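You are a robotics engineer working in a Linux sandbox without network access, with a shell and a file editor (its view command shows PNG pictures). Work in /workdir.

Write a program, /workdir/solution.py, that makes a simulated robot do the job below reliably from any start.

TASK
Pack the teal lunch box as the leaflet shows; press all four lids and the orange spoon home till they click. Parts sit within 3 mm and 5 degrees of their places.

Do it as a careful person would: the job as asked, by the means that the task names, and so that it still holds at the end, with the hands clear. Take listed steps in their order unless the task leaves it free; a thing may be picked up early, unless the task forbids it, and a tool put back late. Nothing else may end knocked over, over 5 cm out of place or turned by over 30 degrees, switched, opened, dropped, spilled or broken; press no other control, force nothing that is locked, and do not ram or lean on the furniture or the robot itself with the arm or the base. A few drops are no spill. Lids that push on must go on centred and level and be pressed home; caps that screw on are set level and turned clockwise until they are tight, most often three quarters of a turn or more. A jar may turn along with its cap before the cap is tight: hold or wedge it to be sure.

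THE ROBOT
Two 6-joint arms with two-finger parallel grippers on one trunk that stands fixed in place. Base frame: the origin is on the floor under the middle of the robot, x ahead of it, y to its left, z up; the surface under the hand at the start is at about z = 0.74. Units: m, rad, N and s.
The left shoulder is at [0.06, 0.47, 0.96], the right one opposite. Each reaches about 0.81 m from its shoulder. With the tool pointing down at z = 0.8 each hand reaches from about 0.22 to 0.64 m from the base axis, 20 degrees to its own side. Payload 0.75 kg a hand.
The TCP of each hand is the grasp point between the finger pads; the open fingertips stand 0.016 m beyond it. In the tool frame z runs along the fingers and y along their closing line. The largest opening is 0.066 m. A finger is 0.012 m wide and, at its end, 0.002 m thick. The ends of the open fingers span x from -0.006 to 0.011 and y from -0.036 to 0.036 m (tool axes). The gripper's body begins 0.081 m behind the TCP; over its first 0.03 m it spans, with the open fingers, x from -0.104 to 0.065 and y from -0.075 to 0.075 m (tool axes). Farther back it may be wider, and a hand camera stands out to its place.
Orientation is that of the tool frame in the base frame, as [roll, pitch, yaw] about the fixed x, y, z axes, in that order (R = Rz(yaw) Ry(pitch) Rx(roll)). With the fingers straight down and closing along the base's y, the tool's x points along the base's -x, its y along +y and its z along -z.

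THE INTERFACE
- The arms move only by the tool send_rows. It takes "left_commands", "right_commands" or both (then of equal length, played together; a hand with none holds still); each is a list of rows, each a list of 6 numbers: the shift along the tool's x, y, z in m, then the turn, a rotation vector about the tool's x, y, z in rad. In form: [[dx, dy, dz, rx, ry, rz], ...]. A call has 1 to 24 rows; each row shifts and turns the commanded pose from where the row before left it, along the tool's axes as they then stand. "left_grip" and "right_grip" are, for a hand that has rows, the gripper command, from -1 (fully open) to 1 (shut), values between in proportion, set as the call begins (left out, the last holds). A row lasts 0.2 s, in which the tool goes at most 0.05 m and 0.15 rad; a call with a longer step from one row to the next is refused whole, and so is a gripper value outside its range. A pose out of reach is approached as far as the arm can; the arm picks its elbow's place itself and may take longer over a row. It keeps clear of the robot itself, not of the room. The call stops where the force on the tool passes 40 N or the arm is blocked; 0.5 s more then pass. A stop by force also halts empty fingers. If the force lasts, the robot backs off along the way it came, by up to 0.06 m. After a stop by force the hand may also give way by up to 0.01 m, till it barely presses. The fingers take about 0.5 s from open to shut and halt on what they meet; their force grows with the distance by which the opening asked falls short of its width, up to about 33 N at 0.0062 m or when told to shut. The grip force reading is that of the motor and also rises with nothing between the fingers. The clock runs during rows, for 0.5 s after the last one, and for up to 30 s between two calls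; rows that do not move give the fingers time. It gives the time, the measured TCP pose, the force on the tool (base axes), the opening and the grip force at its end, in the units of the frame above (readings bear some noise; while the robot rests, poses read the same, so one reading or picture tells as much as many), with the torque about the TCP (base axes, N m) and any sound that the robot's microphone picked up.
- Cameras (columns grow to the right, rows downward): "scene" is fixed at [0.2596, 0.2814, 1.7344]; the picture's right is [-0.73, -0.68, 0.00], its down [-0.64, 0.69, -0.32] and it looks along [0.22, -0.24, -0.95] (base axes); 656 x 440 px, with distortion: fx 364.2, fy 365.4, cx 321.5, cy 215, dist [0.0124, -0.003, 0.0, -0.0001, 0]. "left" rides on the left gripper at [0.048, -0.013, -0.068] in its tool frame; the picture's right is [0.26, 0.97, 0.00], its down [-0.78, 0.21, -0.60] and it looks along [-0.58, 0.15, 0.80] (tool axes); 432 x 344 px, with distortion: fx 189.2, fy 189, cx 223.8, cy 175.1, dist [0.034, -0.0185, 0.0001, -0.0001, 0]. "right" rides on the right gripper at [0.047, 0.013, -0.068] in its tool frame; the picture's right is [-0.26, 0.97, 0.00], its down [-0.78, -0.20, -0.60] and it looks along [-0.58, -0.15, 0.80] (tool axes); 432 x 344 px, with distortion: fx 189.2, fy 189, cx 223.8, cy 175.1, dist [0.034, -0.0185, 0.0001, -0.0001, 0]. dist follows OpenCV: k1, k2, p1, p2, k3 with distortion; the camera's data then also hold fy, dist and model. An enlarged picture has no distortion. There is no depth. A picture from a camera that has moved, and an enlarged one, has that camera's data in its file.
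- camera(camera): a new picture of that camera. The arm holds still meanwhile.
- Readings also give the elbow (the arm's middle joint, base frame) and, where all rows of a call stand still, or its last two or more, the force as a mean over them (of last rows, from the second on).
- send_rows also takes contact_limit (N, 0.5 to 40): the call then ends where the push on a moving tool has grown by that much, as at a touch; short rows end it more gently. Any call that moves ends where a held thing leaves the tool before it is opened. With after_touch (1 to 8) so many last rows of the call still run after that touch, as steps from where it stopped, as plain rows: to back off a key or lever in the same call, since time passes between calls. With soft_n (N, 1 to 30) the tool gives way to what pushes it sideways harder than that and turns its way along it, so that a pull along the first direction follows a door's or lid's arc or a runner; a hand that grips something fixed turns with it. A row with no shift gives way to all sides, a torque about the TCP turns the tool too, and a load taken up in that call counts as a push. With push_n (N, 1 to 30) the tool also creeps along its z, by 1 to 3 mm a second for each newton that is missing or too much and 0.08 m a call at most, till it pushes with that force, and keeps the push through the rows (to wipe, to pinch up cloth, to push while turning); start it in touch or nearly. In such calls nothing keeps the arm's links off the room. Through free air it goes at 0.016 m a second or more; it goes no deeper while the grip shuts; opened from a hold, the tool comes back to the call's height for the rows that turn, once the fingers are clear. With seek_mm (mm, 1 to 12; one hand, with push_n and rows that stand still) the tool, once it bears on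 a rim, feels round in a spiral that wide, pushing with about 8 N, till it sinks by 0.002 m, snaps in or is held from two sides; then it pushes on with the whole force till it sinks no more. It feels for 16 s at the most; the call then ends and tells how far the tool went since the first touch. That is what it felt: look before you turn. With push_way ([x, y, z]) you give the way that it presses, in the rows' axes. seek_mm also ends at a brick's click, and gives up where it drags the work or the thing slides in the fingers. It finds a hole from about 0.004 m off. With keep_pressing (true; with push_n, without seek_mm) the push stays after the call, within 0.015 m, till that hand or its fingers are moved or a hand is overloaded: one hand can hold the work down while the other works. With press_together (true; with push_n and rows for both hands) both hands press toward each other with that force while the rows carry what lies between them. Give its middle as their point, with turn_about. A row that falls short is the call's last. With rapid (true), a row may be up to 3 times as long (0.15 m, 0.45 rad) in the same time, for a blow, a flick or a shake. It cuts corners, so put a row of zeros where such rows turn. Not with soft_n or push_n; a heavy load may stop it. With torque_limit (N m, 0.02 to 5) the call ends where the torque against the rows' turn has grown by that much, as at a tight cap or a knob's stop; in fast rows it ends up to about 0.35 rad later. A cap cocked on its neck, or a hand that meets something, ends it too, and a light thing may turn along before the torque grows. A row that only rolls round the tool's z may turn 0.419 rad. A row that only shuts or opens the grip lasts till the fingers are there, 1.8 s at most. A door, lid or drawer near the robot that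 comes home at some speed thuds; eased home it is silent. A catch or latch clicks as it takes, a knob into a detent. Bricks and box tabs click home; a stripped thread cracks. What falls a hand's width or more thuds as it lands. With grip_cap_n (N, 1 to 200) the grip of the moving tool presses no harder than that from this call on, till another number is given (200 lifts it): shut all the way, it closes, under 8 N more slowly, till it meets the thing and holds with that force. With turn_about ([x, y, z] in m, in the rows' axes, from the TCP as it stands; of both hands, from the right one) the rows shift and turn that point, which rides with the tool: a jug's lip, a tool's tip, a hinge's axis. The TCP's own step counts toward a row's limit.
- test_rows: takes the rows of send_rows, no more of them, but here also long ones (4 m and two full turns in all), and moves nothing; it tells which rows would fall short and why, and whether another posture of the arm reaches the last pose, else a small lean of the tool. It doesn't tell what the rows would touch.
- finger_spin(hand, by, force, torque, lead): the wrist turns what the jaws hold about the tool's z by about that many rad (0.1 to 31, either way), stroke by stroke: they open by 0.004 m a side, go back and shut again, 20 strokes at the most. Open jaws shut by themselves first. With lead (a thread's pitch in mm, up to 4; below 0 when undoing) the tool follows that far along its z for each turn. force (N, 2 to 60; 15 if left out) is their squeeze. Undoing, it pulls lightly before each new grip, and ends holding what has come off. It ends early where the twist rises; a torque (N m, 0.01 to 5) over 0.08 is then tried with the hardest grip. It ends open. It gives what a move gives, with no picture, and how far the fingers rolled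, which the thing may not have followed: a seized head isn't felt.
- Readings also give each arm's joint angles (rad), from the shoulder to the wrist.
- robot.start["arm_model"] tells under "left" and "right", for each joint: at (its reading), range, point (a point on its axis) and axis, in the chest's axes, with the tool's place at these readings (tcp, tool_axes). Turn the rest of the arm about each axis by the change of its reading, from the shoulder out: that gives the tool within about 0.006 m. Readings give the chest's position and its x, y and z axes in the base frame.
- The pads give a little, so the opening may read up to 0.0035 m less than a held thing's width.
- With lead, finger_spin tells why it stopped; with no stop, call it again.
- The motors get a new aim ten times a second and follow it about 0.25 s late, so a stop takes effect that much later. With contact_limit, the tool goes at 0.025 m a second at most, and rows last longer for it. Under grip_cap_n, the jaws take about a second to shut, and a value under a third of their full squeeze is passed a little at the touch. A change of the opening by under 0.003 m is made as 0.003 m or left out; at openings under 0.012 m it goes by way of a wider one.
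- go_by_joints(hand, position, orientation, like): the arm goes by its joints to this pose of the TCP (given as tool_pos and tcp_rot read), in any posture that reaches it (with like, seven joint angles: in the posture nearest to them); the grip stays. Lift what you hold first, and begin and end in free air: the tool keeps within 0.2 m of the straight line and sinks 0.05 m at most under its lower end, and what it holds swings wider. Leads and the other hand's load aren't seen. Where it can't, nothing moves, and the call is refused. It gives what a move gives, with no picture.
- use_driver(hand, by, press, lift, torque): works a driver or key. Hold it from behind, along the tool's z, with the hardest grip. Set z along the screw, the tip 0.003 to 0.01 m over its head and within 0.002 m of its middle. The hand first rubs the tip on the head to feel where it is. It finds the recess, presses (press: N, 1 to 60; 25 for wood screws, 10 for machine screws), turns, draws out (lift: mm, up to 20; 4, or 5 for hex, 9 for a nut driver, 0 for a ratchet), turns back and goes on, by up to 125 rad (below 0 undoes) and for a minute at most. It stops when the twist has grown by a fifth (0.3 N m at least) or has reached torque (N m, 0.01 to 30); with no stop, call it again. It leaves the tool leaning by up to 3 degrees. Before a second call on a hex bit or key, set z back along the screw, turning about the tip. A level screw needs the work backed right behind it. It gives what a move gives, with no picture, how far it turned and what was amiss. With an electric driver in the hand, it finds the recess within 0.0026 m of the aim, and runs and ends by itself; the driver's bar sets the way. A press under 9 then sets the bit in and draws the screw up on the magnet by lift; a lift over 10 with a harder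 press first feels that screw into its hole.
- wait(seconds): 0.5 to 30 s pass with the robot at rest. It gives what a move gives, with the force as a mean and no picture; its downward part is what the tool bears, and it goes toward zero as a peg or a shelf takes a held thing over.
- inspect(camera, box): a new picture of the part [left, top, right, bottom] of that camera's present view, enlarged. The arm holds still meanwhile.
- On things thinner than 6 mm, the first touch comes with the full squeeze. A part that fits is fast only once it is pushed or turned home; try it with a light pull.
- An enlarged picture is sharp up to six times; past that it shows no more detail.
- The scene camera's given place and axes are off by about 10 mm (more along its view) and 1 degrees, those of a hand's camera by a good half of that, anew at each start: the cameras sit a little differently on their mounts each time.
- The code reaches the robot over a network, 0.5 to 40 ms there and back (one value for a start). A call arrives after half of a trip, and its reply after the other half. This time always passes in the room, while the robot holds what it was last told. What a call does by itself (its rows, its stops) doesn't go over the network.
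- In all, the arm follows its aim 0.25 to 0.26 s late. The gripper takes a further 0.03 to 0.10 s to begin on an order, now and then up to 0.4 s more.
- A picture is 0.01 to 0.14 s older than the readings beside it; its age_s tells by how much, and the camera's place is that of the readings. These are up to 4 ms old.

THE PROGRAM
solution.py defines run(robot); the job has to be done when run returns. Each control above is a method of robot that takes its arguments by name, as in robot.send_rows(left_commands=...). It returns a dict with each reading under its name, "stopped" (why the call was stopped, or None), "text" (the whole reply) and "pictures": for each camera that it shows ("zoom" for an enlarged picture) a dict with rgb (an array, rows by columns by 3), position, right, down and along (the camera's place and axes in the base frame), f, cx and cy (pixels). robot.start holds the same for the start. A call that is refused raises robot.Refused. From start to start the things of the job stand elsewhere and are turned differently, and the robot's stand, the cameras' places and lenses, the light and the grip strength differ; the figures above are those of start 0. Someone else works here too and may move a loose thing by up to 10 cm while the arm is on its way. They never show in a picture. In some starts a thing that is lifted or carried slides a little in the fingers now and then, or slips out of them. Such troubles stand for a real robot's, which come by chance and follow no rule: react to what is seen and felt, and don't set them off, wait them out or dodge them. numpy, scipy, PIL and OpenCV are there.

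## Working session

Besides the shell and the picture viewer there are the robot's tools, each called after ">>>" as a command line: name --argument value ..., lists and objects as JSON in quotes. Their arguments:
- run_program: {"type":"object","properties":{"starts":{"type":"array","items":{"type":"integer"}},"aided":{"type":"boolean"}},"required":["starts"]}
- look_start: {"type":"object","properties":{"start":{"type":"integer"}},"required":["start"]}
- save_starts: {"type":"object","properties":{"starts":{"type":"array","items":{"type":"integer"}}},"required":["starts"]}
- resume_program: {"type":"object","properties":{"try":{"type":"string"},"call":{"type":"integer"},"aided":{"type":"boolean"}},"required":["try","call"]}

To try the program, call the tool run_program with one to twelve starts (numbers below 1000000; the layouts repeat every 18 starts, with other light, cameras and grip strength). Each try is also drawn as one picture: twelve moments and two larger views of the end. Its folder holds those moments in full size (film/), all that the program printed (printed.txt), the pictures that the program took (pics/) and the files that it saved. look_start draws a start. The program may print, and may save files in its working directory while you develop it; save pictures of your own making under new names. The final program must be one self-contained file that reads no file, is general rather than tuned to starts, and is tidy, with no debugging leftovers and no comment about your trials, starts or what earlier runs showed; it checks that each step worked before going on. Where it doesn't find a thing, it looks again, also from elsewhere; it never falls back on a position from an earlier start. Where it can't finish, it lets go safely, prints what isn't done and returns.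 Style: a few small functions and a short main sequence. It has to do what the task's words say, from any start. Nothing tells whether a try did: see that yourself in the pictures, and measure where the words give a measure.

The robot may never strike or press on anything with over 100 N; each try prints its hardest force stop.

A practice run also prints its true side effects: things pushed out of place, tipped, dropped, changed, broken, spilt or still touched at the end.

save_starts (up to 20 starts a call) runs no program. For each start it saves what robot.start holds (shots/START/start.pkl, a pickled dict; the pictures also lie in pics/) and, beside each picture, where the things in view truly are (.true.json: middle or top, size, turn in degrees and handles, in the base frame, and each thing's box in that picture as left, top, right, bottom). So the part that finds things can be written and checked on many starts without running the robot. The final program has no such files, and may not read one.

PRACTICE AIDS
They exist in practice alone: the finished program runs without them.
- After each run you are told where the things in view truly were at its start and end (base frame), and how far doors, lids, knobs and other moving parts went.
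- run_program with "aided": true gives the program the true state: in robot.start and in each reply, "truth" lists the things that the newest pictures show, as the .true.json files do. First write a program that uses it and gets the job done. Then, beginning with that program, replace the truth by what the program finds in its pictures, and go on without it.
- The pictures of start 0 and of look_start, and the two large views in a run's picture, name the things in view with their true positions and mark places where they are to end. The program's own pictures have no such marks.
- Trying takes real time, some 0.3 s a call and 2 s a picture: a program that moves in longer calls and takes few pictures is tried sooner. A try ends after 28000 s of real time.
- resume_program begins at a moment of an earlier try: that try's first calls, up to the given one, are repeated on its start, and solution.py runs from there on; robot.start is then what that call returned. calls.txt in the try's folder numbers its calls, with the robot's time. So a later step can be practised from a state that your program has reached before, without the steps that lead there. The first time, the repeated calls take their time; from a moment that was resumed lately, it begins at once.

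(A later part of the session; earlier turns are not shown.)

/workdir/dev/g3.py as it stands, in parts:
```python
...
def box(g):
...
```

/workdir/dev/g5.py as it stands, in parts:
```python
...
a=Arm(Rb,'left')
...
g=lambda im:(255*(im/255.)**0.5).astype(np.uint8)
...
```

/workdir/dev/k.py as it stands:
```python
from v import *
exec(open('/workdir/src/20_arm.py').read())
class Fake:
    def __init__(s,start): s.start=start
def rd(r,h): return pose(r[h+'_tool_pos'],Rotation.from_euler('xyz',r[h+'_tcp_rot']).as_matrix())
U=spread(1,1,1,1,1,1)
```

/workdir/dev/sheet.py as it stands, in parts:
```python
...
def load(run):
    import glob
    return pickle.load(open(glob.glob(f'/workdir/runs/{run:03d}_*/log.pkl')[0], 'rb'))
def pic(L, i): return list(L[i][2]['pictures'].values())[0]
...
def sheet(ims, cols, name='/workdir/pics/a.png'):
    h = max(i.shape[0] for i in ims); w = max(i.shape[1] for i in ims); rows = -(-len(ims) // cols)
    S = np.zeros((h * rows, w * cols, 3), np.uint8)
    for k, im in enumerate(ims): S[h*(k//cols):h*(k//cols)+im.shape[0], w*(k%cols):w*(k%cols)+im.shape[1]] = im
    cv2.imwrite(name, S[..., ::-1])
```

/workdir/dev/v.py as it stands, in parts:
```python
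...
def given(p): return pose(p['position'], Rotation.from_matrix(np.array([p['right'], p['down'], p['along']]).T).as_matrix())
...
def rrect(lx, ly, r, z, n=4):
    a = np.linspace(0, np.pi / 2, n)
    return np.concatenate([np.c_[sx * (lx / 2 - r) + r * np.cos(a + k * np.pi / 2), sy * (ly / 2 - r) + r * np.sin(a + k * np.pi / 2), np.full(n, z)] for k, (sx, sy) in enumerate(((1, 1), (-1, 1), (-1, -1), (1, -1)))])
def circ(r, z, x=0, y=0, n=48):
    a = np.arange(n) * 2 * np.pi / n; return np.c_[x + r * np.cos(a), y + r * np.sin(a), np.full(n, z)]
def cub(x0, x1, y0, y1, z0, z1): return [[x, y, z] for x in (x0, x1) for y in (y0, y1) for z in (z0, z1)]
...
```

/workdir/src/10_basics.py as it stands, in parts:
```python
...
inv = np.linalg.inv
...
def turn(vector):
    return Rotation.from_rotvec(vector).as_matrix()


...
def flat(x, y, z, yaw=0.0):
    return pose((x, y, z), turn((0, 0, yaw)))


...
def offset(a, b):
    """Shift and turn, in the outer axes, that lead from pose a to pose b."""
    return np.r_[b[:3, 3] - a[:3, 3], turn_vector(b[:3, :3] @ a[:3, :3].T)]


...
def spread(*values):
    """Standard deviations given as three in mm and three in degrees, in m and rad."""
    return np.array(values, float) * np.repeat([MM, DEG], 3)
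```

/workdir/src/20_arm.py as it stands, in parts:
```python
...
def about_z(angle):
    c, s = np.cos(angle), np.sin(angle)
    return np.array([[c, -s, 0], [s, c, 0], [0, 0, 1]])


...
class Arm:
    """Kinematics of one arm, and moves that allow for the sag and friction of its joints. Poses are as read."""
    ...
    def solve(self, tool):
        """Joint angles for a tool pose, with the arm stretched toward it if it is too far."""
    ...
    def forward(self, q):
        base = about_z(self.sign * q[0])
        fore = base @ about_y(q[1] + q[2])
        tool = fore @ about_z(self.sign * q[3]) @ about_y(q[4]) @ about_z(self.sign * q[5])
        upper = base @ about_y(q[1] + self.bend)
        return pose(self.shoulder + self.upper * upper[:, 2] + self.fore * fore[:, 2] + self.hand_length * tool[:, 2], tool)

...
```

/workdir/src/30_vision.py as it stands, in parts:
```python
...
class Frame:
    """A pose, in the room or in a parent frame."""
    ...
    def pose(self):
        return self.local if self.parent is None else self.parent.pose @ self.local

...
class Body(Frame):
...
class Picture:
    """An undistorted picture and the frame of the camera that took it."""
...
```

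```bash
cd /workdir; grep -v back runs/010*/log.txt | sed 's/  */ /g'
```

```text
 0.9 dq [ -20.7 -18.2 24.1 -20.3 -15.6 -25.9] lag [ -5.9 -30.8 27.4 -1.3 -15.6 -4.2]
A 0.8 dq [ 6.4 1.5 1.0 10.3 -0.6 11.3] lag [ 4.7 2.6 -0.6 3.4 -2.1 1.5]
A 0.7 dq [ 1.8 0.5 0.4 0.1 -0.9 1.8] lag [ 4.9 4.1 -3.1 5.3 0.8 1.7]
A 0.7 dq [ 1.5 6.4 -6.5 3.2 6.4 2.7] lag [ 5.5 -0.3 1.4 4.2 -3.6 1.0]
A 0.7 dq [ 2.4 -0.1 0.8 0.1 -0.6 2.4] lag [ 5.1 1.8 -1.4 6.0 -1.0 0.6]
A 0.7 dq [ 0.6 1.1 -1.5 9.3 3.6 -0.4] lag [ 6.5 2.7 -1.9 -1.3 -2.6 3.0]
A 0.8 dq [ 2.4 -0.7 3.4 -0.8 -3.2 1.7] lag [ 6.0 5.4 -7.2 1.5 2.6 3.3]
A 0.7 dq [ 2.4 5.0 -6.7 1.9 8.2 1.9] lag [ 5.6 2.4 -2.5 1.6 -3.6 3.4]
A 0.7 dq [ 1.7 4.6 -5.0 1.1 2.5 1.4] lag [ 5.9 -0.2 0.5 2.5 -4.1 3.9]
A 0.7 dq [ 3.0 -1.9 2.7 -0.8 -2.6 3.2] lag [ 4.9 3.7 -4.2 5.3 0.5 2.7]
A 0.7 dq [ 2.8 1.8 -0.6 3.4 5.1 4.1] lag [ 4.1 3.9 -5.6 3.9 -2.6 0.6]
A 0.7 dq [ 2.9 4.6 -6.8 -1.1 3.9 2.0] lag [ 3.2 1.3 -0.8 6.9 -4.4 0.6]
A 0.7 dq [ 1.7 0.0 0.5 1.3 -2.1 0.4] lag [ 3.5 3.3 -3.3 7.7 -0.3 2.2]
A 0.8 dq [ 0.5 2.8 -2.8 8.7 2.5 1.7] lag [ 5.1 2.5 -2.6 1.0 -0.8 2.5]
A 0.7 dq [ 2.1 0.7 -1.2 0.7 1.0 -2.0] lag [ 5.0 3.8 -3.4 2.3 0.2 6.5]
B 0.7 dq [ 0.5 0.7 -1.2 0.0 0.6 0.5] lag [ 4.5 3.2 -2.2 2.3 -0.4 6.1]
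B 0.7 dq [ 6.7 4.1 -3.3 2.0 4.3 6.3] lag [ 3.8 5.1 -4.8 6.3 1.3 5.8]
B 0.7 dq [ 5.3 4.9 -1.4 7.9 2.1 4.8] lag [ 4.5 6.2 -9.4 4.4 5.2 7.0]
B 0.8 dq [ 8.9 8.8 -9.9 1.6 10.2 16.7] lag [ 1.7 3.3 -5.5 8.8 1.0 -3.7]
B 0.9 dq [ 5.4 7.2 -8.2 11.4 8.6 3.3] lag [ 2.3 2.1 -3.2 3.4 -1.6 -1.0]
B 0.7 dq [ 3.1 5.0 -6.7 8.1 6.9 3.6] lag [ 5.2 3.1 -2.5 1.4 -2.5 1.4]
B 0.7 dq [ 7.4 4.5 -3.4 1.4 3.1 5.3] lag [ 3.7 4.6 -5.1 6.0 0.3 2.0]
B 0.7 dq [ 5.9 6.6 -5.7 2.8 5.3 7.6] lag [ 3.9 4.0 -5.4 9.1 1.1 0.4]
C1 0.8 dq [ 25.3 18.7 -18.6 19.8 19.0 18.8] lag [ 1.0 -0.6 -0.7 4.3 -0.9 2.8]
C1 0.7 dq [ 21.3 16.2 -15.8 15.4 20.5 23.8] lag [ 2.8 2.3 -4.8 5.7 -3.7 0.2]
C1 0.7 dq [ 21.3 20.4 -23.5 19.2 24.2 12.7] lag [ 2.2 2.7 -5.7 5.0 -1.2 7.7]
C1 0.8 dq [ 22.4 14.8 -18.0 16.2 24.4 11.6] lag [ 3.6 1.2 0.7 3.3 -7.4 8.7]
C3 1.1 dq [ 18.6 18.6 -19.2 17.9 23.2 12.4] lag [ 3.7 3.6 -7.5 4.8 -0.6 5.2]
C3 1.1 dq [ 14.9 17.2 -20.0 21.0 21.5 11.0] lag [ 7.5 4.1 -5.4 2.2 -2.5 9.7]
C3 1.1 dq [ 21.2 15.9 -16.8 17.6 17.2 26.1] lag [ 4.5 6.5 -8.6 5.2 1.8 1.0]
C3 1.1 dq [ 23.2 13.5 -11.6 15.6 14.1 17.8] lag [ 2.4 6.3 -8.4 6.2 1.2 5.7]
C8 2.1 dq [ 17.8 13.3 -11.1 18.3 13.1 11.9] lag [ 5.4 2.5 -2.7 4.9 -4.1 7.0]
C8 2.2 dq [ 20.2 17.8 -19.0 18.5 22.0 19.8] lag [ 7.1 7.2 -10.3 4.8 1.2 8.6]
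C8 2.1 dq [ 17.9 18.4 -19.8 18.5 16.9 15.7] lag [ 7.5 4.8 -5.9 5.3 -0.4 5.0]
C8 2.1 dq [ 15.9 18.2 -16.5 17.7 18.4 20.0] lag [ 6.3 5.6 -7.1 5.2 -0.1 2.9]
C3 1.7 dq [ 18.1 18.2 -17.7 21.0 18.3 13.4] lag [ 8.9 2.2 -4.1 2.9 -2.6 10.9]
C3 1.7 dq [ 18.4 15.1 -14.3 17.9 16.7 14.4] lag [ 7.2 8.6 -14.1 6.3 4.8 6.3]
C3 1.7 dq [ 18.2 15.7 -14.8 23.4 15.9 21.0] lag [ 8.6 6.2 -7.6 -1.0 -2.2 6.5]
C3 1.8 dq [ 20.4 15.2 -14.1 18.0 16.6 16.3] lag [ 4.1 8.0 -12.9 6.8 3.2 5.2]
wait 2.7 dq [ 0.7 -0.4 -0.1 -1.0 -1.6 -0.1] lag [ 3.4 8.4 -12.8 7.8 4.8 5.2]
D lag [ -1.9 -7.9 1.0 2.8 -5.7 1.0]
D lag [ 0.4 -17.0 8.6 3.0 0.9 1.2]
D lag [ 3.0 -13.7 7.7 3.5 -2.4 -0.2]
D lag [ 0.7 -13.3 1.8 -1.8 -2.1 -1.6]
D lag [ -1.2 -14.3 10.8 5.4 -4.8 -4.6]
D lag [ 3.3 -13.0 1.2 3.6 -0.3 -3.2]
```

View /workdir/pics/a.png

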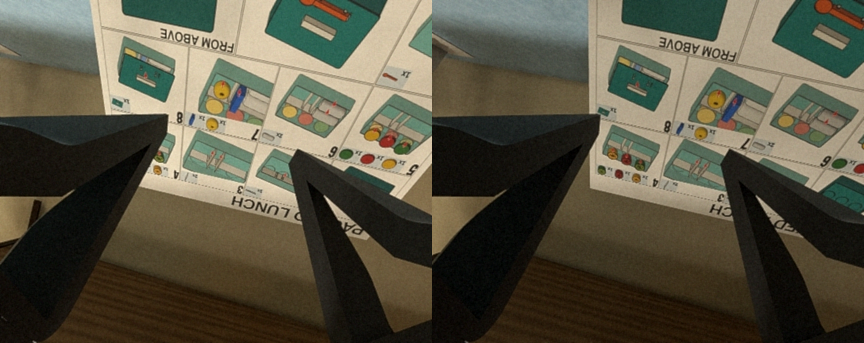

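```bash
cd /workdir; cat dev/g5.py | head -30; ./p <<'EOF'
from k import *
from g3 import box,g
g.update(r=5.6,b=.75,r0=23.25,r1=25.06,fz=4.3,rz=8.1)
L=load(6); a=Arm(Fake(L[0][2]),'left')
B=Body('box',box(g),flat(.475,.045,.74,-np.pi/2)); rows=[]; E=np.eye(4); last=None
for i in range(3,53):
    if L[i][0]!='inspect': continue
    d=pic(L,i); r=L[i-1][2]; G=given(d); cam=Frame(E@G); P=Picture(d,cam)
    q=fit([(P,B)],{cam:spread(20,20,20,4,4,4)},[B],(20,16,12,8,5,3,2,2) if not rows else (5,3,2,2)); E=cam.pose@inv(G)
    T=rd(r,'left'); J=a.forward(np.array(r['left_joint angles'])[[0,1,3,4,5,6]])
    rows.append((cam.pose,G,T,J,a.forward(a.solve(L[i-1][3]['cmd'])),q[B][0]))
M=inv(rows[0][2])@rows[0][1]
for n,(x,y) in dict(fit_given=(0,1),fit_tool=(0,2),fit_joints=(0,3),given_tool=(1,2),given_joints=(1,3),tool_joints=(2,3)).items():
    D=np.array([offset(r[y]@(inv(M) if y<2 else np.eye(4)),r[x]@(inv(M) if x<2 else np.eye(4)))/U for r in rows]); print(n,D.mean(0),D.std(0))
print(L[4][2]['text'][:300]); print(L[5][2]['text']); print({k:v for k,v in pic(L,5).items() if k!='rgb'})
EOF
```

```text
from v import *
exec(open('src/20_arm.py').read())
L=load(6)
class Rb: start=L[0][2]
a=Arm(Rb,'left')
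def jac(a,q):
    T=a.forward(q); return np.array([offset(T,a.forward(q+np.eye(6)[i]*1e-5))/1e-5 for i in range(6)]).T
X=[];Y=[]
for i in range(1,102):
    n,kw,r,tag=L[i]
    if n=='send_rows' and tag and tag['side']=='left':
        a.note(r); X.append(a.solve(tag['cmd'])-a.q); Y.append(jac(a,a.q).T@np.r_[r['left_force'],r['left_moment']])
X=np.array(X);Y=np.array(Y)
for s in (slice(0,25),slice(25,50)):
  for j in range(6):
    p=np.polyfit(X[s,j],Y[s,j],1); print(j,'kp %.1f lag0 %.1f res %.3f'%(-p[0],-p[1]/p[0]*1000,np.std(Y[s,j]-np.polyval(p,X[s,j]))))
idx=[i for i,e in enumerate(L) if e[0]=='inspect' and i>101]; print(idx)
g=lambda im:(255*(im/255.)**0.5).astype(np.uint8)
sheet([g(pic(L,idx[k])['rgb']) for k in (0,1,4,5,8,9,12,13,14,15,16,17,18,19,20,21,22,23,24,25)],5)
fit_given [ 2.04 -4.96  3.32  1.62  0.66  1.59] [0.45 0.25 0.18 0.05 0.17 0.04]
fit_tool [ 1.96 -4.85  3.28  1.6   0.67  1.68] [0.43 0.19 0.16 0.06 0.18 0.06]
fit_joints [ 2.14 -4.99  3.7   1.54  0.64  1.73] [0.48 0.36 0.32 0.07 0.19 0.05]
given_tool [-0.08  0.11 -0.04 -0.01  0.02  0.09] [0.19 0.18 0.17 0.04 0.04 0.04]
given_joints [ 0.1  -0.03  0.38 -0.08 -0.01  0.13] [0.34 0.23 0.3  0.05 0.05 0.04]
tool_joints [ 0.18 -0.14  0.42 -0.06 -0.03  0.05] [0.27 0.25 0.31 0.06 0.04 0.06]
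time: 6.0
left_tool_pos: [0.4405, 0.0994, 0.8798]
left_tcp_rot: [3.135, -0.094, 1.576]
left_force: [4.1, -4.9, -0.3]
left_moment: [0.0, 0.04, -0.03]
left_grip_width: 0.0659
left_grip_force: 0.1
left_joint angles: [0.799, 0.757, 0.0, 1.011, -0.07, 1.438, -0.757]
left_elbow: [0.2338, 0.2909, 1.1371]
r
0.98 times; it has an f, cx and cy of its own
{'position': array([0.43, 0.14, 0.95]), 'right': array([0.96, 0.26, 0.03]), 'down': array([ 0.21, -0.83,  0.52]), 'along': array([ 0.16, -0.5 , -0.85]), 'f': 184.6, 'cx': 223.9, 'cy': 175.0, 'age_s': 0.04}
```

```bash
cd /workdir; ./p <<'EOF'
from k import *
L=load(10); a=Arm(Fake(L[0][2]),'left')
np.set_printoptions(precision=1,suppress=True,linewidth=200,formatter={'float':lambda x:'%5.1f'%x})
Rz=about_z(np.arctan2(.08-.47,.38-.06)); out={}
for i,(n,kw,r,t) in enumerate(L):
    if t and t.get('tag'):
        o=offset(t['cmd'],rd(r,'left'))*1e3; o=np.r_[o[:3]@Rz,o[3:]@Rz]
        f=np.r_[np.array(r['left_force'])@Rz]
        out.setdefault(t['tag'][0],[]).append(np.r_[o,f])
for k,v in out.items(): v=np.array(v); print(k,v.mean(0),v.std(0))
print(np.array(out['C'])); print(np.array(out['A']))
EOF
```

```text
A [ -0.8   3.3   0.7   3.4   1.4   1.7  -4.1   0.3  -0.0] [  0.4   0.3   0.3   2.4   1.9   1.6   0.7   0.3   0.5]
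B [ -0.7   2.9   0.7   4.8   0.0  -0.0  -5.0   0.7  -0.1] [  0.2   0.5   0.4   2.7   1.4   2.7   0.5   0.4   0.5]
b [  0.5  -0.5  -6.9  -0.6  14.2   2.7   3.4   0.2  -0.3] [  1.4   1.9   3.5   2.5   6.7   3.4   2.9   0.6   0.7]
C [ -1.6   3.5   0.5   4.0   3.1  -1.9  -4.9   0.1  -0.4] [  0.5   1.1   0.5   1.8   1.8   2.8   0.5   0.4   0.5]
w [ -1.9   3.3   0.7   7.1  -0.3  -4.3  -4.1  -0.1  -0.6] [  0.0   0.0   0.0   0.0   0.0   0.0   0.0   0.0   0.0]
[[ -0.4   1.4  -0.5   4.0   2.2  -2.9  -4.4  -0.0  -0.7]
 [ -1.9   2.6  -0.1   5.6   6.1   1.2  -4.6  -0.7  -0.7]
 [ -1.6   2.1  -0.2   4.4   4.5  -6.8  -5.3   0.3  -0.4]
 [ -1.1   2.5   0.9   2.9   5.8  -5.6  -5.0  -0.1  -1.2]
 [ -1.9   2.9  -0.2   4.4   4.5  -2.8  -5.3   0.0  -0.1]
 [ -1.7   4.2   0.6   1.6   4.3  -2.7  -4.5  -0.3  -0.4]
 [ -1.5   3.3   0.9   4.9   0.2   1.9  -5.7  -0.3  -1.0]
 [ -1.6   2.5   0.9   5.6   1.0  -5.1  -5.0   0.5   0.4]
 [ -1.3   3.7   0.6   4.4   4.5  -2.8  -5.1  -0.5  -0.5]
 [ -2.0   4.5   0.8   4.0   2.2  -2.9  -4.2   0.5   0.5]
 [ -1.3   4.8   0.8   4.8   1.6   1.0  -5.2   0.5  -0.2]
 [ -1.5   4.2   0.9   4.8   1.6   2.0  -5.6   0.4  -0.1]
 [ -1.5   5.1   0.0   2.2   5.0  -2.6  -4.2   0.9  -1.7]
 [ -2.3   4.9   0.4   5.6   1.0  -1.1  -5.6   0.6   0.1]
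 [ -2.1   4.2   1.0  -1.2   4.0   2.5  -4.3   0.0  -0.6]
 [ -2.3   3.5   0.5   6.2   1.8  -3.1  -4.4   0.5  -0.3]]
[[ -0.4   3.1   1.2   3.3   0.1   2.4  -3.8   0.3   0.2]
 [ -0.4   3.5   1.3   5.0  -1.8   1.7  -3.9   0.3  -0.6]
 [ -0.3   3.6   0.3   4.0   2.4   3.5  -3.7  -0.4   0.7]
 [ -0.4   3.8   0.6   5.8   0.5   2.9  -4.1   0.1  -0.7]
 [ -0.9   3.1   0.9  -1.3   2.0   4.0  -4.9   0.4  -0.3]
 [ -1.1   3.4   0.7   1.2  -0.6   2.2  -3.9   0.5  -0.2]
 [ -1.2   3.2   0.6   1.5   3.9   2.0  -3.9   0.3  -0.3]
 [ -0.7   3.5   0.1   2.3   4.0   1.5  -5.3   0.6   0.1]
 [ -0.7   3.5   0.8   4.9  -0.0   0.7  -3.3   0.7   0.0]
 [ -1.7   2.9   0.5   3.8   4.1   2.5  -3.0   0.4  -0.2]
 [ -0.9   3.0   0.6   6.8   3.7   0.9  -5.6   0.6  -0.6]
 [ -0.6   3.3   0.8   7.2   0.2  -0.7  -3.6  -0.3   0.4]
 [ -0.6   2.8   0.6   0.8   1.0   2.3  -3.8  -0.2   1.0]
 [ -0.5   3.0   1.0   1.7  -0.4  -2.2  -4.5   0.5  -0.1]]
```

```bash
cd /workdir; ./p <<'EOF'
from k import *
L=load(10); a=Arm(Fake(L[0][2]),'left')
np.set_printoptions(precision=1,suppress=True,linewidth=200,formatter={'float':lambda x:'%5.1f'%x})
p=None
for i,(n,kw,r,t) in enumerate(L[:18]):
    if t and t.get('tag'):
        j=np.array(r['left_joint angles'])[[0,1,3,4,5,6]]; q=a.solve(rd(r,'left')); c=a.solve(t['cmd']); e=np.array(r['left_elbow'])
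        if p: print('dj',(j-p[0])*1e3,'dq',(q-p[1])*1e3,'lag',(c-j)*1e3,'elbow',(e-p[2])*1e3)
        p=(j,q,e)
EOF
```

```text
dj [  2.0   0.0  -1.0   0.0   0.0   2.0] dq [  1.8   0.5   0.4   0.1  -0.9   1.8] lag [  3.8   2.6  -1.7   4.9  -0.4   1.4] elbow [ -0.9  -0.1   0.1]
dj [  1.0   5.0  -4.0   2.0   5.0   1.0] dq [  1.5   6.4  -6.5   3.2   6.4   2.7] lag [  4.8  -0.4   0.3   4.9  -3.4   2.4] elbow [  0.8  -0.9  -1.2]
dj [  2.0   0.0   0.0   0.0   0.0   4.0] dq [  2.4  -0.1   0.8   0.1  -0.6   2.4] lag [  4.8   1.6  -1.7   6.9  -1.4   0.4] elbow [ -0.9   0.1   0.2]
dj [  0.0   0.0   0.0  10.0   2.0   0.0] dq [  0.6   1.1  -1.5   9.3   3.6  -0.4] lag [  6.8   3.6  -3.7  -1.1  -1.4   2.4] elbow [  0.0   0.0   0.0]
dj [  4.0   2.0  -2.0   0.0   0.0   0.0] dq [  2.4  -0.7   3.4  -0.8  -3.2   1.7] lag [  4.8   3.6  -3.7   0.9   0.6   4.4] elbow [ -0.2  -1.1  -1.3]
dj [  1.0   5.0  -5.0   2.0   7.0   2.0] dq [  2.4   5.0  -6.7   1.9   8.2   1.9] lag [  5.8   0.6  -0.7   0.9  -4.4   4.4] elbow [  0.5  -1.0  -0.9]
dj [  2.0   3.0  -2.0   0.0   2.0   1.0] dq [  1.7   4.6  -5.0   1.1   2.5   1.4] lag [  5.8  -0.4  -0.7   2.9  -4.4   5.4] elbow [ -0.5  -1.0  -0.8]
dj [  4.0   0.0  -1.0   0.0   0.0   4.0] dq [  3.0  -1.9   2.7  -0.8  -2.6   3.2] lag [  3.8   1.6  -1.7   4.9  -2.4   3.4] elbow [  0.0   0.0   0.0]
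dj [  1.0   2.0   0.0   2.0   3.0   3.0] dq [  2.8   1.8  -0.6   3.4   5.1   4.1] lag [  4.8   1.6  -3.7   4.9  -3.4   2.4] elbow [ -0.8  -1.0  -0.3]
dj [  4.0   3.0  -4.0   0.0   2.0   2.0] dq [  2.9   4.6  -6.8  -1.1   3.9   2.0] lag [  2.8   0.6  -1.7   6.9  -3.4   2.4] elbow [  0.0  -0.9  -0.8]
dj [  2.0   0.0   0.0   0.0   0.0   3.0] dq [  1.7   0.0   0.5   1.3  -2.1   0.4] lag [  2.8   2.6  -3.7   8.9  -1.4   1.4] elbow [  0.0   0.0   0.0]
dj [  0.0   2.0  -5.0  10.0   3.0  -1.0] dq [  0.5   2.8  -2.8   8.7   2.5   1.7] lag [  4.8   2.6  -0.7   0.9  -2.4   4.4] elbow [ -0.1  -1.2  -0.1]
dj [  1.0   2.0   0.0   0.0   0.0   1.0] dq [  2.1   0.7  -1.2   0.7   1.0  -2.0] lag [  5.8   2.6  -2.7   2.9  -0.4   5.4] elbow [  0.0   0.1  -1.0]
dj [  2.0   0.0   0.0   0.0   0.0   0.0] dq [  0.5   0.7  -1.2   0.0   0.6   0.5] lag [  3.8   2.6  -2.7   2.9  -0.4   5.4] elbow [  0.0   0.0   0.0]
```

```bash
cd /workdir; ./p <<'EOF'
from k import *
L=load(9); a=Arm(Fake(L[0][2]),'left')
def jac(a,q):
    T=a.forward(q); return np.array([offset(T,a.forward(q+np.eye(6)[i]*1e-5))/1e-5 for i in range(6)]).T
C=rd(L[0][2],'left'); X=[];Y=[]
for i,(n,kw,r,t) in enumerate(L):
    if n!='send_rows' or 'left_commands' not in kw: continue
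    for row in kw['left_commands']: C=C@pose(row[:3],turn(row[3:]))
    if r['stopped']: C=rd(r,'left'); print(i,'stop',r['left_force'])
    elif t and t.get('press'):
        q=a.solve(rd(r,'left')); X.append(a.solve(C)-q); Y.append(-jac(a,q).T@np.r_[r['left_mean force'],r['left_moment']]); print(i,X[-1]*1e3,Y[-1])
X=np.array(X);Y=np.array(Y)
for j in range(6):
    p=np.polyfit(X[:,j],Y[:,j],1); print(j,'kp %.1f lag0 %.1f res %.3f'%(p[0],-p[1]/p[0]*1000,np.std(Y[:,j]-np.polyval(p,X[:,j]))))
EOF
```

```text
90 [  1.57  18.49  17.75   5.07 -29.54  -3.11] [ 0.06  7.17  1.59 -0.01 -1.56  0.09]
91 [  1.06  40.48  14.26   7.34 -46.92  -5.15] [ 0.22 10.82  0.79  0.05 -3.55  0.14]
92 stop [0.0, -0.1, -0.3]
93 [ -6.89  10.1  -13.09  -0.73   7.44  -6.44] [-0.28 -0.24 -1.18 -0.1  -0.73 -0.02]
94 [14.53 -7.95 17.78  4.73  0.93 -0.5 ] [0.86 1.88 2.49 0.28 1.12 0.02]
95 [-7.3  -6.57 13.45  1.05  4.51 -7.92] [ 0.06  1.5   2.27  0.    1.11 -0.02]
96 [ 1.35 11.16 -9.27  2.78  1.97 -0.27] [ 0.21 -0.36 -1.17  0.12 -0.7   0.02]
97 [ 0.34  7.76 -1.82 -4.11 -6.05  3.24] [ 0.05 -0.29 -0.98  0.04 -0.6   0.03]
98 [-6.21 -3.35  7.32  3.67 -4.35 -6.96] [0.12 2.39 1.52 0.02 0.19 0.02]
99 [-5.22 10.16 -9.67 -6.6   1.77  1.46] [-0.15 -0.16 -1.13 -0.04 -0.72  0.  ]
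100 [  3.53  -5.84  13.67  -1.32 -11.95   2.44] [0.27 2.1  1.48 0.1  0.27 0.03]
101 [-3.01  4.29 -7.54 -4.9   6.13  5.13] [-0.05 -0.2  -0.6   0.03 -0.33  0.05]
102 [-2.93  5.27 -4.52 -6.48  1.07 -4.41] [-0.09 -0.11 -0.65 -0.09 -0.43 -0.06]
103 [ -2.95 -15.83  -2.32  -4.33   3.56   4.7 ] [-0.04 -0.6   0.11  0.02  0.32  0.05]
108 [ -4.16  26.66  -8.4  -11.6  -21.07   5.67] [-0.21  5.52 -1.81 -0.02 -2.98  0.04]
109 stop [-0.6, -0.9, 5.3]
110 [ -0.02  23.74  -3.23   0.57 -17.7   -0.52] [ 0.32  5.59 -0.52  0.09 -2.25  0.01]
111 [-12.15  31.52 -20.18  -3.45 -16.05  -0.87] [-0.58  5.85 -2.14 -0.25 -3.34 -0.03]
112 [ 13.16  18.36   8.27   3.74 -11.88   5.4 ] [ 0.55  6.32  1.3   0.19 -1.27  0.05]
113 [-10.44  17.73   9.84   0.16  -8.19  -8.72] [-0.36  6.04  1.92 -0.22 -0.79 -0.11]
114 [ 11.6   28.55 -14.92   2.07 -26.63   7.01] [ 0.42  6.49 -2.75  0.15 -4.    0.04]
115 [  1.49  23.3   -3.57  -3.8  -13.02  11.33] [-0.39  4.87 -1.05 -0.18 -2.34 -0.01]
116 [  0.2   21.22   2.65   7.12 -25.31  -8.56] [ 0.26  6.93 -0.13  0.15 -2.51 -0.01]
117 [  2.16  23.01  -1.97   3.35 -12.7    1.3 ] [ 0.5   5.08 -0.47  0.2  -1.96  0.01]
118 [  1.79  19.14   6.25  -0.95 -28.13   3.21] [-0.19  6.76  0.06 -0.08 -2.21  0.02]
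119 [ -2.09  27.95 -11.97  15.18   0.55  -2.45] [ 0.33  4.64 -0.06  0.22 -1.51  0.12]
120 [ 1.6  25.33 -6.08  5.95 -6.11 -3.  ] [ 0.45  4.36 -0.29  0.12 -1.57 -0.03]
121 [ 1.72  2.1  -3.84  0.    1.71  5.73] [ 0.12 -0.08 -0.5   0.06 -0.28  0.02]
0 kp 40.2 lag0 -2.7 res 0.204
1 kp 176.2 lag0 -6.4 res 1.975
2 kp 117.3 lag0 0.2 res 0.576
3 kp 13.8 lag0 -1.8 res 0.107
4 kp 78.1 lag0 6.2 res 0.864
5 kp 2.6 lag0 -7.0 res 0.049
```

```bash
cd /workdir; ./p <<'EOF'
from k import *
L=load(9); a=Arm(Fake(L[0][2]),'left')
def jac(a,q):
    T=a.forward(q); return np.array([offset(T,a.forward(q+np.eye(6)[i]*1e-5))/1e-5 for i in range(6)]).T
C=rd(L[0][2],'left'); X=[];Y=[];Z=[];I=[]
for i,(n,kw,r,t) in enumerate(L):
    if n!='send_rows' or 'left_commands' not in kw: continue
    for row in kw['left_commands']: C=C@pose(row[:3],turn(row[3:]))
    if r['stopped']: C=rd(r,'left')
    elif t and t.get('press'):
        q=a.solve(rd(r,'left')); J=jac(a,q); X.append(a.solve(C)-q); Y.append(-J[:3].T@r['left_mean force']); Z.append(-J[3:].T@r['left_moment']); I.append(i)
        if i in (90,91,108,110,111,114,119): print(i,X[-1]*1e3,Y[-1],Z[-1],r['left_moment'])
X=np.array(X);Y=np.array(Y);Z=np.array(Z);I=np.array(I)
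for nm,m in (('contact',(I<92)|((I>107)&(I<121))),('free',(I>92)&(I<104))):
  for j in range(6):
    A=np.c_[X[m,j],np.ones(m.sum())]; o=[]
    for y in (Y[m,j],Y[m,j]+Z[m,j],Y[m,j]-Z[m,j]):
        p=np.linalg.lstsq(A,y,rcond=None)[0]; o.append('kp %6.1f lag0 %5.1f res %.2f |'%(p[0],-p[1]/p[0]*1e3,np.std(y-A@p)))
    print(nm,j,*o)
EOF
```

```text
90 [  1.57  18.49  17.75   5.07 -29.54  -3.11] [ 0.15  7.45  1.87  0.04 -1.27  0.  ] [-0.09 -0.29 -0.29 -0.04 -0.29  0.09] [0.17, 0.26, -0.09]
91 [  1.06  40.48  14.26   7.34 -46.92  -5.15] [ 0.36 11.33  1.3   0.11 -3.03  0.  ] [-0.14 -0.51 -0.51 -0.06 -0.51  0.14] [0.33, 0.43, -0.14]
108 [ -4.16  26.66  -8.4  -11.6  -21.07   5.67] [-0.17  5.61 -1.72 -0.05 -2.89  0.  ] [-0.04 -0.09 -0.09  0.03 -0.09  0.04] [0.07, 0.05, -0.04]
110 [ -0.02  23.74  -3.23   0.57 -17.7   -0.52] [ 0.33  5.82 -0.29  0.1  -2.02  0.  ] [-0.01 -0.23 -0.23 -0.02 -0.23  0.01] [0.16, 0.17, -0.01]
111 [-12.15  31.52 -20.18  -3.45 -16.05  -0.87] [-0.61  5.95 -2.04 -0.2  -3.24  0.  ] [ 0.03 -0.1  -0.1  -0.05 -0.1  -0.03] [0.05, 0.1, 0.03]
114 [ 11.6   28.55 -14.92   2.07 -26.63   7.01] [ 0.46  6.62 -2.62  0.15 -3.87  0.  ] [-0.04 -0.13 -0.13 -0.01 -0.13  0.04] [0.07, 0.12, -0.04]
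119 [ -2.09  27.95 -11.97  15.18   0.55  -2.45] [ 0.45  4.7   0.    0.15 -1.45  0.  ] [-0.12 -0.06 -0.06  0.07 -0.06  0.12] [0.04, 0.05, -0.12]
contact 0 kp   43.5 lag0  -2.4 res 0.27 | kp   39.6 lag0  -2.1 res 0.25 | kp   47.5 lag0  -2.7 res 0.29 |
contact 1 kp  116.6 lag0 -29.9 res 1.51 | kp  114.1 lag0 -29.4 res 1.38 | kp  119.1 lag0 -30.4 res 1.65 |
contact 2 kp  116.5 lag0  -0.3 res 0.64 | kp  107.2 lag0   1.6 res 0.66 | kp  125.9 lag0  -1.9 res 0.64 |
contact 3 kp   12.9 lag0  -0.7 res 0.10 | kp   15.6 lag0   0.3 res 0.12 | kp   10.2 lag0  -2.2 res 0.09 |
contact 4 kp   38.2 lag0  35.7 res 0.77 | kp   47.4 lag0  29.2 res 0.71 | kp   28.9 lag0  46.4 res 0.84 |
contact 5 kp    0.0 lag0   nan res 0.00 | kp    1.3 lag0 -17.4 res 0.06 | kp   -1.3 lag0 -17.4 res 0.06 |
free 0 kp   44.5 lag0  -3.6 res 0.13 | kp   42.9 lag0  -3.4 res 0.13 | kp   46.1 lag0  -3.8 res 0.14 |
free 1 kp  -65.1 lag0   9.0 res 1.00 | kp  -62.9 lag0   9.4 res 0.96 | kp  -67.4 lag0   8.7 res 1.05 |
free 2 kp  132.3 lag0  -1.1 res 0.38 | kp  129.2 lag0  -1.2 res 0.38 | kp  135.5 lag0  -1.0 res 0.39 |
free 3 kp   15.0 lag0  -3.8 res 0.08 | kp   16.0 lag0  -3.6 res 0.08 | kp   14.1 lag0  -3.9 res 0.08 |
free 4 kp  -18.6 lag0  -2.3 res 0.67 | kp  -10.7 lag0  -3.9 res 0.66 | kp  -26.6 lag0  -1.6 res 0.69 |
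free 5 kp    0.0 lag0   nan res 0.00 | kp    5.2 lag0  -3.0 res 0.02 | kp   -5.2 lag0  -3.0 res 0.02 |/tmp/a2228.py:19: RuntimeWarning: invalid value encountered in scalar divide
  p=np.linalg.lstsq(A,y,rcond=None)[0]; o.append('kp %6.1f lag0 %5.1f res %.2f |'%(p[0],-p[1]/p[0]*1e3,np.std(y-A@p)))
```

```bash
cd /workdir
./p <<'EOF'
from v import *
L=load(9)
def mos(ids):
    ps=[pic(L,i) for i in ids]; f=ps[0]['f']; cx,cy=ps[0]['cx']+20,ps[0]['cy']+20; W,H=1360,740
    acc=np.zeros((H,W,3),np.float32); wt=np.zeros((H,W),np.float32)
    for p in ps:
        k=f/p['f']; M=np.array([[k,0,cx-k*p['cx']],[0,k,cy-k*p['cy']]]); im=p['rgb'].astype(np.float32); im*=200/np.percentile(im,90)
        acc+=cv2.warpAffine(im,M,(W,H)); wt+=cv2.warpAffine(np.ones(im.shape[:2],np.float32),M,(W,H))
    return np.clip(acc/np.maximum(wt,1e-3)[...,None],0,255).astype(np.uint8)[::-1,::-1]
m=mos(range(5,11)); cv2.imwrite('pics/leaf.png',m[...,::-1]); sheet([cv2.resize(m[150:640,0:1240],None,fx=1.5,fy=1.5,interpolation=cv2.INTER_CUBIC)],1)
EOF
```

```text
(no output)
```

View /workdir/pics/a.png

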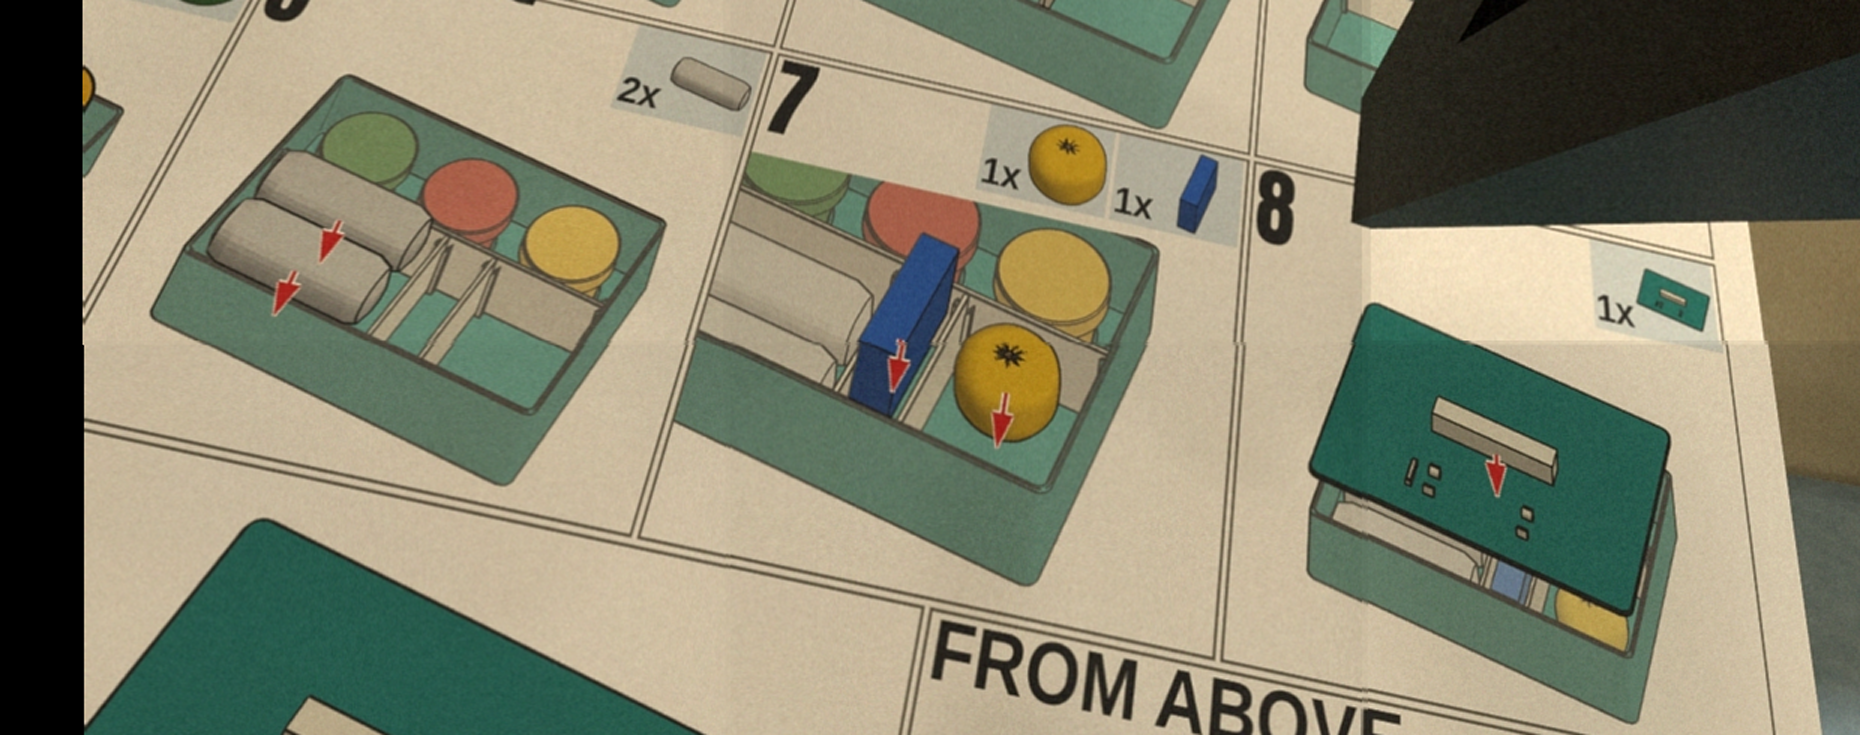

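```bash
cd /workdir; cat > dev/leaf.py <<'EOF'
from v import *
from scipy.optimize import least_squares
m=cv2.imread('pics/leaf.png')[...,::-1]; I=cv2.resize(m[150:640,0:1240],None,fx=1.5,fy=1.5,interpolation=cv2.INTER_CUBIC)
dark=cv2.GaussianBlur(I.astype(np.float32).mean(2),(0,0),1.2)-cv2.GaussianBlur(I.astype(np.float32).mean(2),(0,0),4)
def dlt(X,u):
    A=[]
    for x,(a,b) in zip(np.c_[X,np.ones(len(X))],u): A+=[np.r_[x,0*x,-a*x[:3],a],np.r_[0*x,x,-b*x[:3],b]]
    A=np.array(A); return np.linalg.lstsq(A[:,:-1],A[:,-1],rcond=None)[0]
def pr(p,X): h=np.c_[np.atleast_2d(X),np.ones(len(np.atleast_2d(X)))]@np.r_[p,1].reshape(3,4).T; return h[:,:2]/h[:,2:]
c=lambda sx,sy,z:(112.4*sx,77.4*sy,z)
p6=dlt([c(-1,1,58),c(1,1,58),c(1,-1,58),c(-1,-1,58),c(-1,-1,1),c(1,-1,1),(-70,45,46),(0,45,46),(70,45,46),c(1,1,1)],[(347,75),(666,222),(532,414),(185,249),(151,315),(510,485),(371,147),(471,194),(572,243),(641,292)])
p7=dlt([c(1,1,58),c(1,-1,58),c(1,-1,1),(0,45,46),(70,45,46),c(1,1,1),(-70,45,46),(6,-77.5,58),(38,-77.5,58)],[(1158,246),(1047,492),(1030,585),(922,216),(1053,276),(1143,338),(796,160),(838,400),(899,427)])
def bur(x,y,z): return np.array([[x+s*l,y+r*np.cos(a),z+r*np.sin(a)] for s in (1,-1) for l,r in ((52,12),(46,18)) for a in np.arange(0,6.28,.2)])
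def hull(im,u,col): cv2.polylines(im,[np.round(cv2.convexHull((u*K-O).astype(np.float32))*8).astype(np.int32)],True,col,1,cv2.LINE_AA,3)
def line(im,u,col): cv2.polylines(im,[np.round((u*K-O)*8).astype(np.int32)],True,col,1,cv2.LINE_AA,3)
K=1.7; O=np.array([130,50])*K
im=cv2.resize(I[50:600,130:1180],None,fx=K,fy=K,interpolation=cv2.INTER_CUBIC)
for p in (p6,p7):
    line(im,pr(p,rrect(228,158,5.6,58)),(255,0,255)); line(im,pr(p,rrect(228,158,5.6,0)),(255,0,255))
    for x in (-70,0,70): line(im,pr(p,circ(28.5,46,x,45)),(255,0,255))
    line(im,pr(p,[[-110,12.5,50],[110,12.5,50]]),(255,0,255))
    for x in (6,38): line(im,pr(p,[[x,-76,50],[x,11,50]]),(255,0,255))
def solve(p,u,z): return least_squares(lambda x:pr(p,[x[0],x[1],z])[0]-u,[0,0]).x
for nm,p,u in (('b1 tip',p6,(324,260)),('b2 tip',p6,(276,315)),('b1 tail',p6,(339,221)),('b2 tail',p6,(296,271)),('ice tip',p7,(894,391)),('ice tail',p7,(902,342)),('man tip',p7,(998,447)),('man tail',p7,(1006,394))):
    print(nm,[(z,solve(p,u,z).round(1).tolist()) for z in (4,22,27,45,55,60)])
for y in (-12.5,-52.5):
    hull(im,pr(p6,bur(-53,y,72)),(0,0,255)); hull(im,pr(p7,bur(-53,y,22)),(0,0,255))
hull(im,pr(p7,cub(12,32,-68.5,3.5,54,99)),(255,255,0)); line(im,pr(p7,circ(25,72.5,75,-32.5)),(255,255,0))
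sheet([im],1)
EOF
./p < dev/leaf.py
```

```text
b1 tip [(4, [-56.1, -1.7]), (22, [-51.6, -17.0]), (27, [-50.3, -21.2]), (45, [-45.9, -36.4]), (55, [-43.4, -44.9]), (60, [-42.1, -49.1])]
b2 tip [(4, [-56.4, -46.6]), (22, [-51.9, -61.6]), (27, [-50.6, -65.8]), (45, [-46.2, -80.8]), (55, [-43.7, -89.1]), (60, [-42.4, -93.3])]
b1 tail [(4, [-65.0, 26.2]), (22, [-60.5, 10.8]), (27, [-59.2, 6.5]), (45, [-54.7, -8.9]), (55, [-52.2, -17.4]), (60, [-50.9, -21.7])]
b2 tail [(4, [-64.8, -16.0]), (22, [-60.3, -31.2]), (27, [-59.0, -35.4]), (45, [-54.5, -50.6]), (55, [-52.0, -59.0]), (60, [-50.7, -63.2])]
ice tip [(4, [13.4, -14.4]), (22, [18.3, -30.1]), (27, [19.7, -34.4]), (45, [24.6, -50.1]), (55, [27.3, -58.8]), (60, [28.6, -63.2])]
ice tail [(4, [6.2, 13.0]), (22, [11.1, -3.1]), (27, [12.5, -7.6]), (45, [17.5, -23.6]), (55, [20.3, -32.6]), (60, [21.6, -37.0])]
man tip [(4, [71.0, -18.5]), (22, [75.1, -34.1]), (27, [76.3, -38.5]), (45, [80.4, -54.1]), (55, [82.7, -62.8]), (60, [83.8, -67.1])]
man tail [(4, [63.5, 10.8]), (22, [67.7, -5.2]), (27, [68.9, -9.7]), (45, [73.1, -25.7]), (55, [75.5, -34.6]), (60, [76.6, -39.1])]
```

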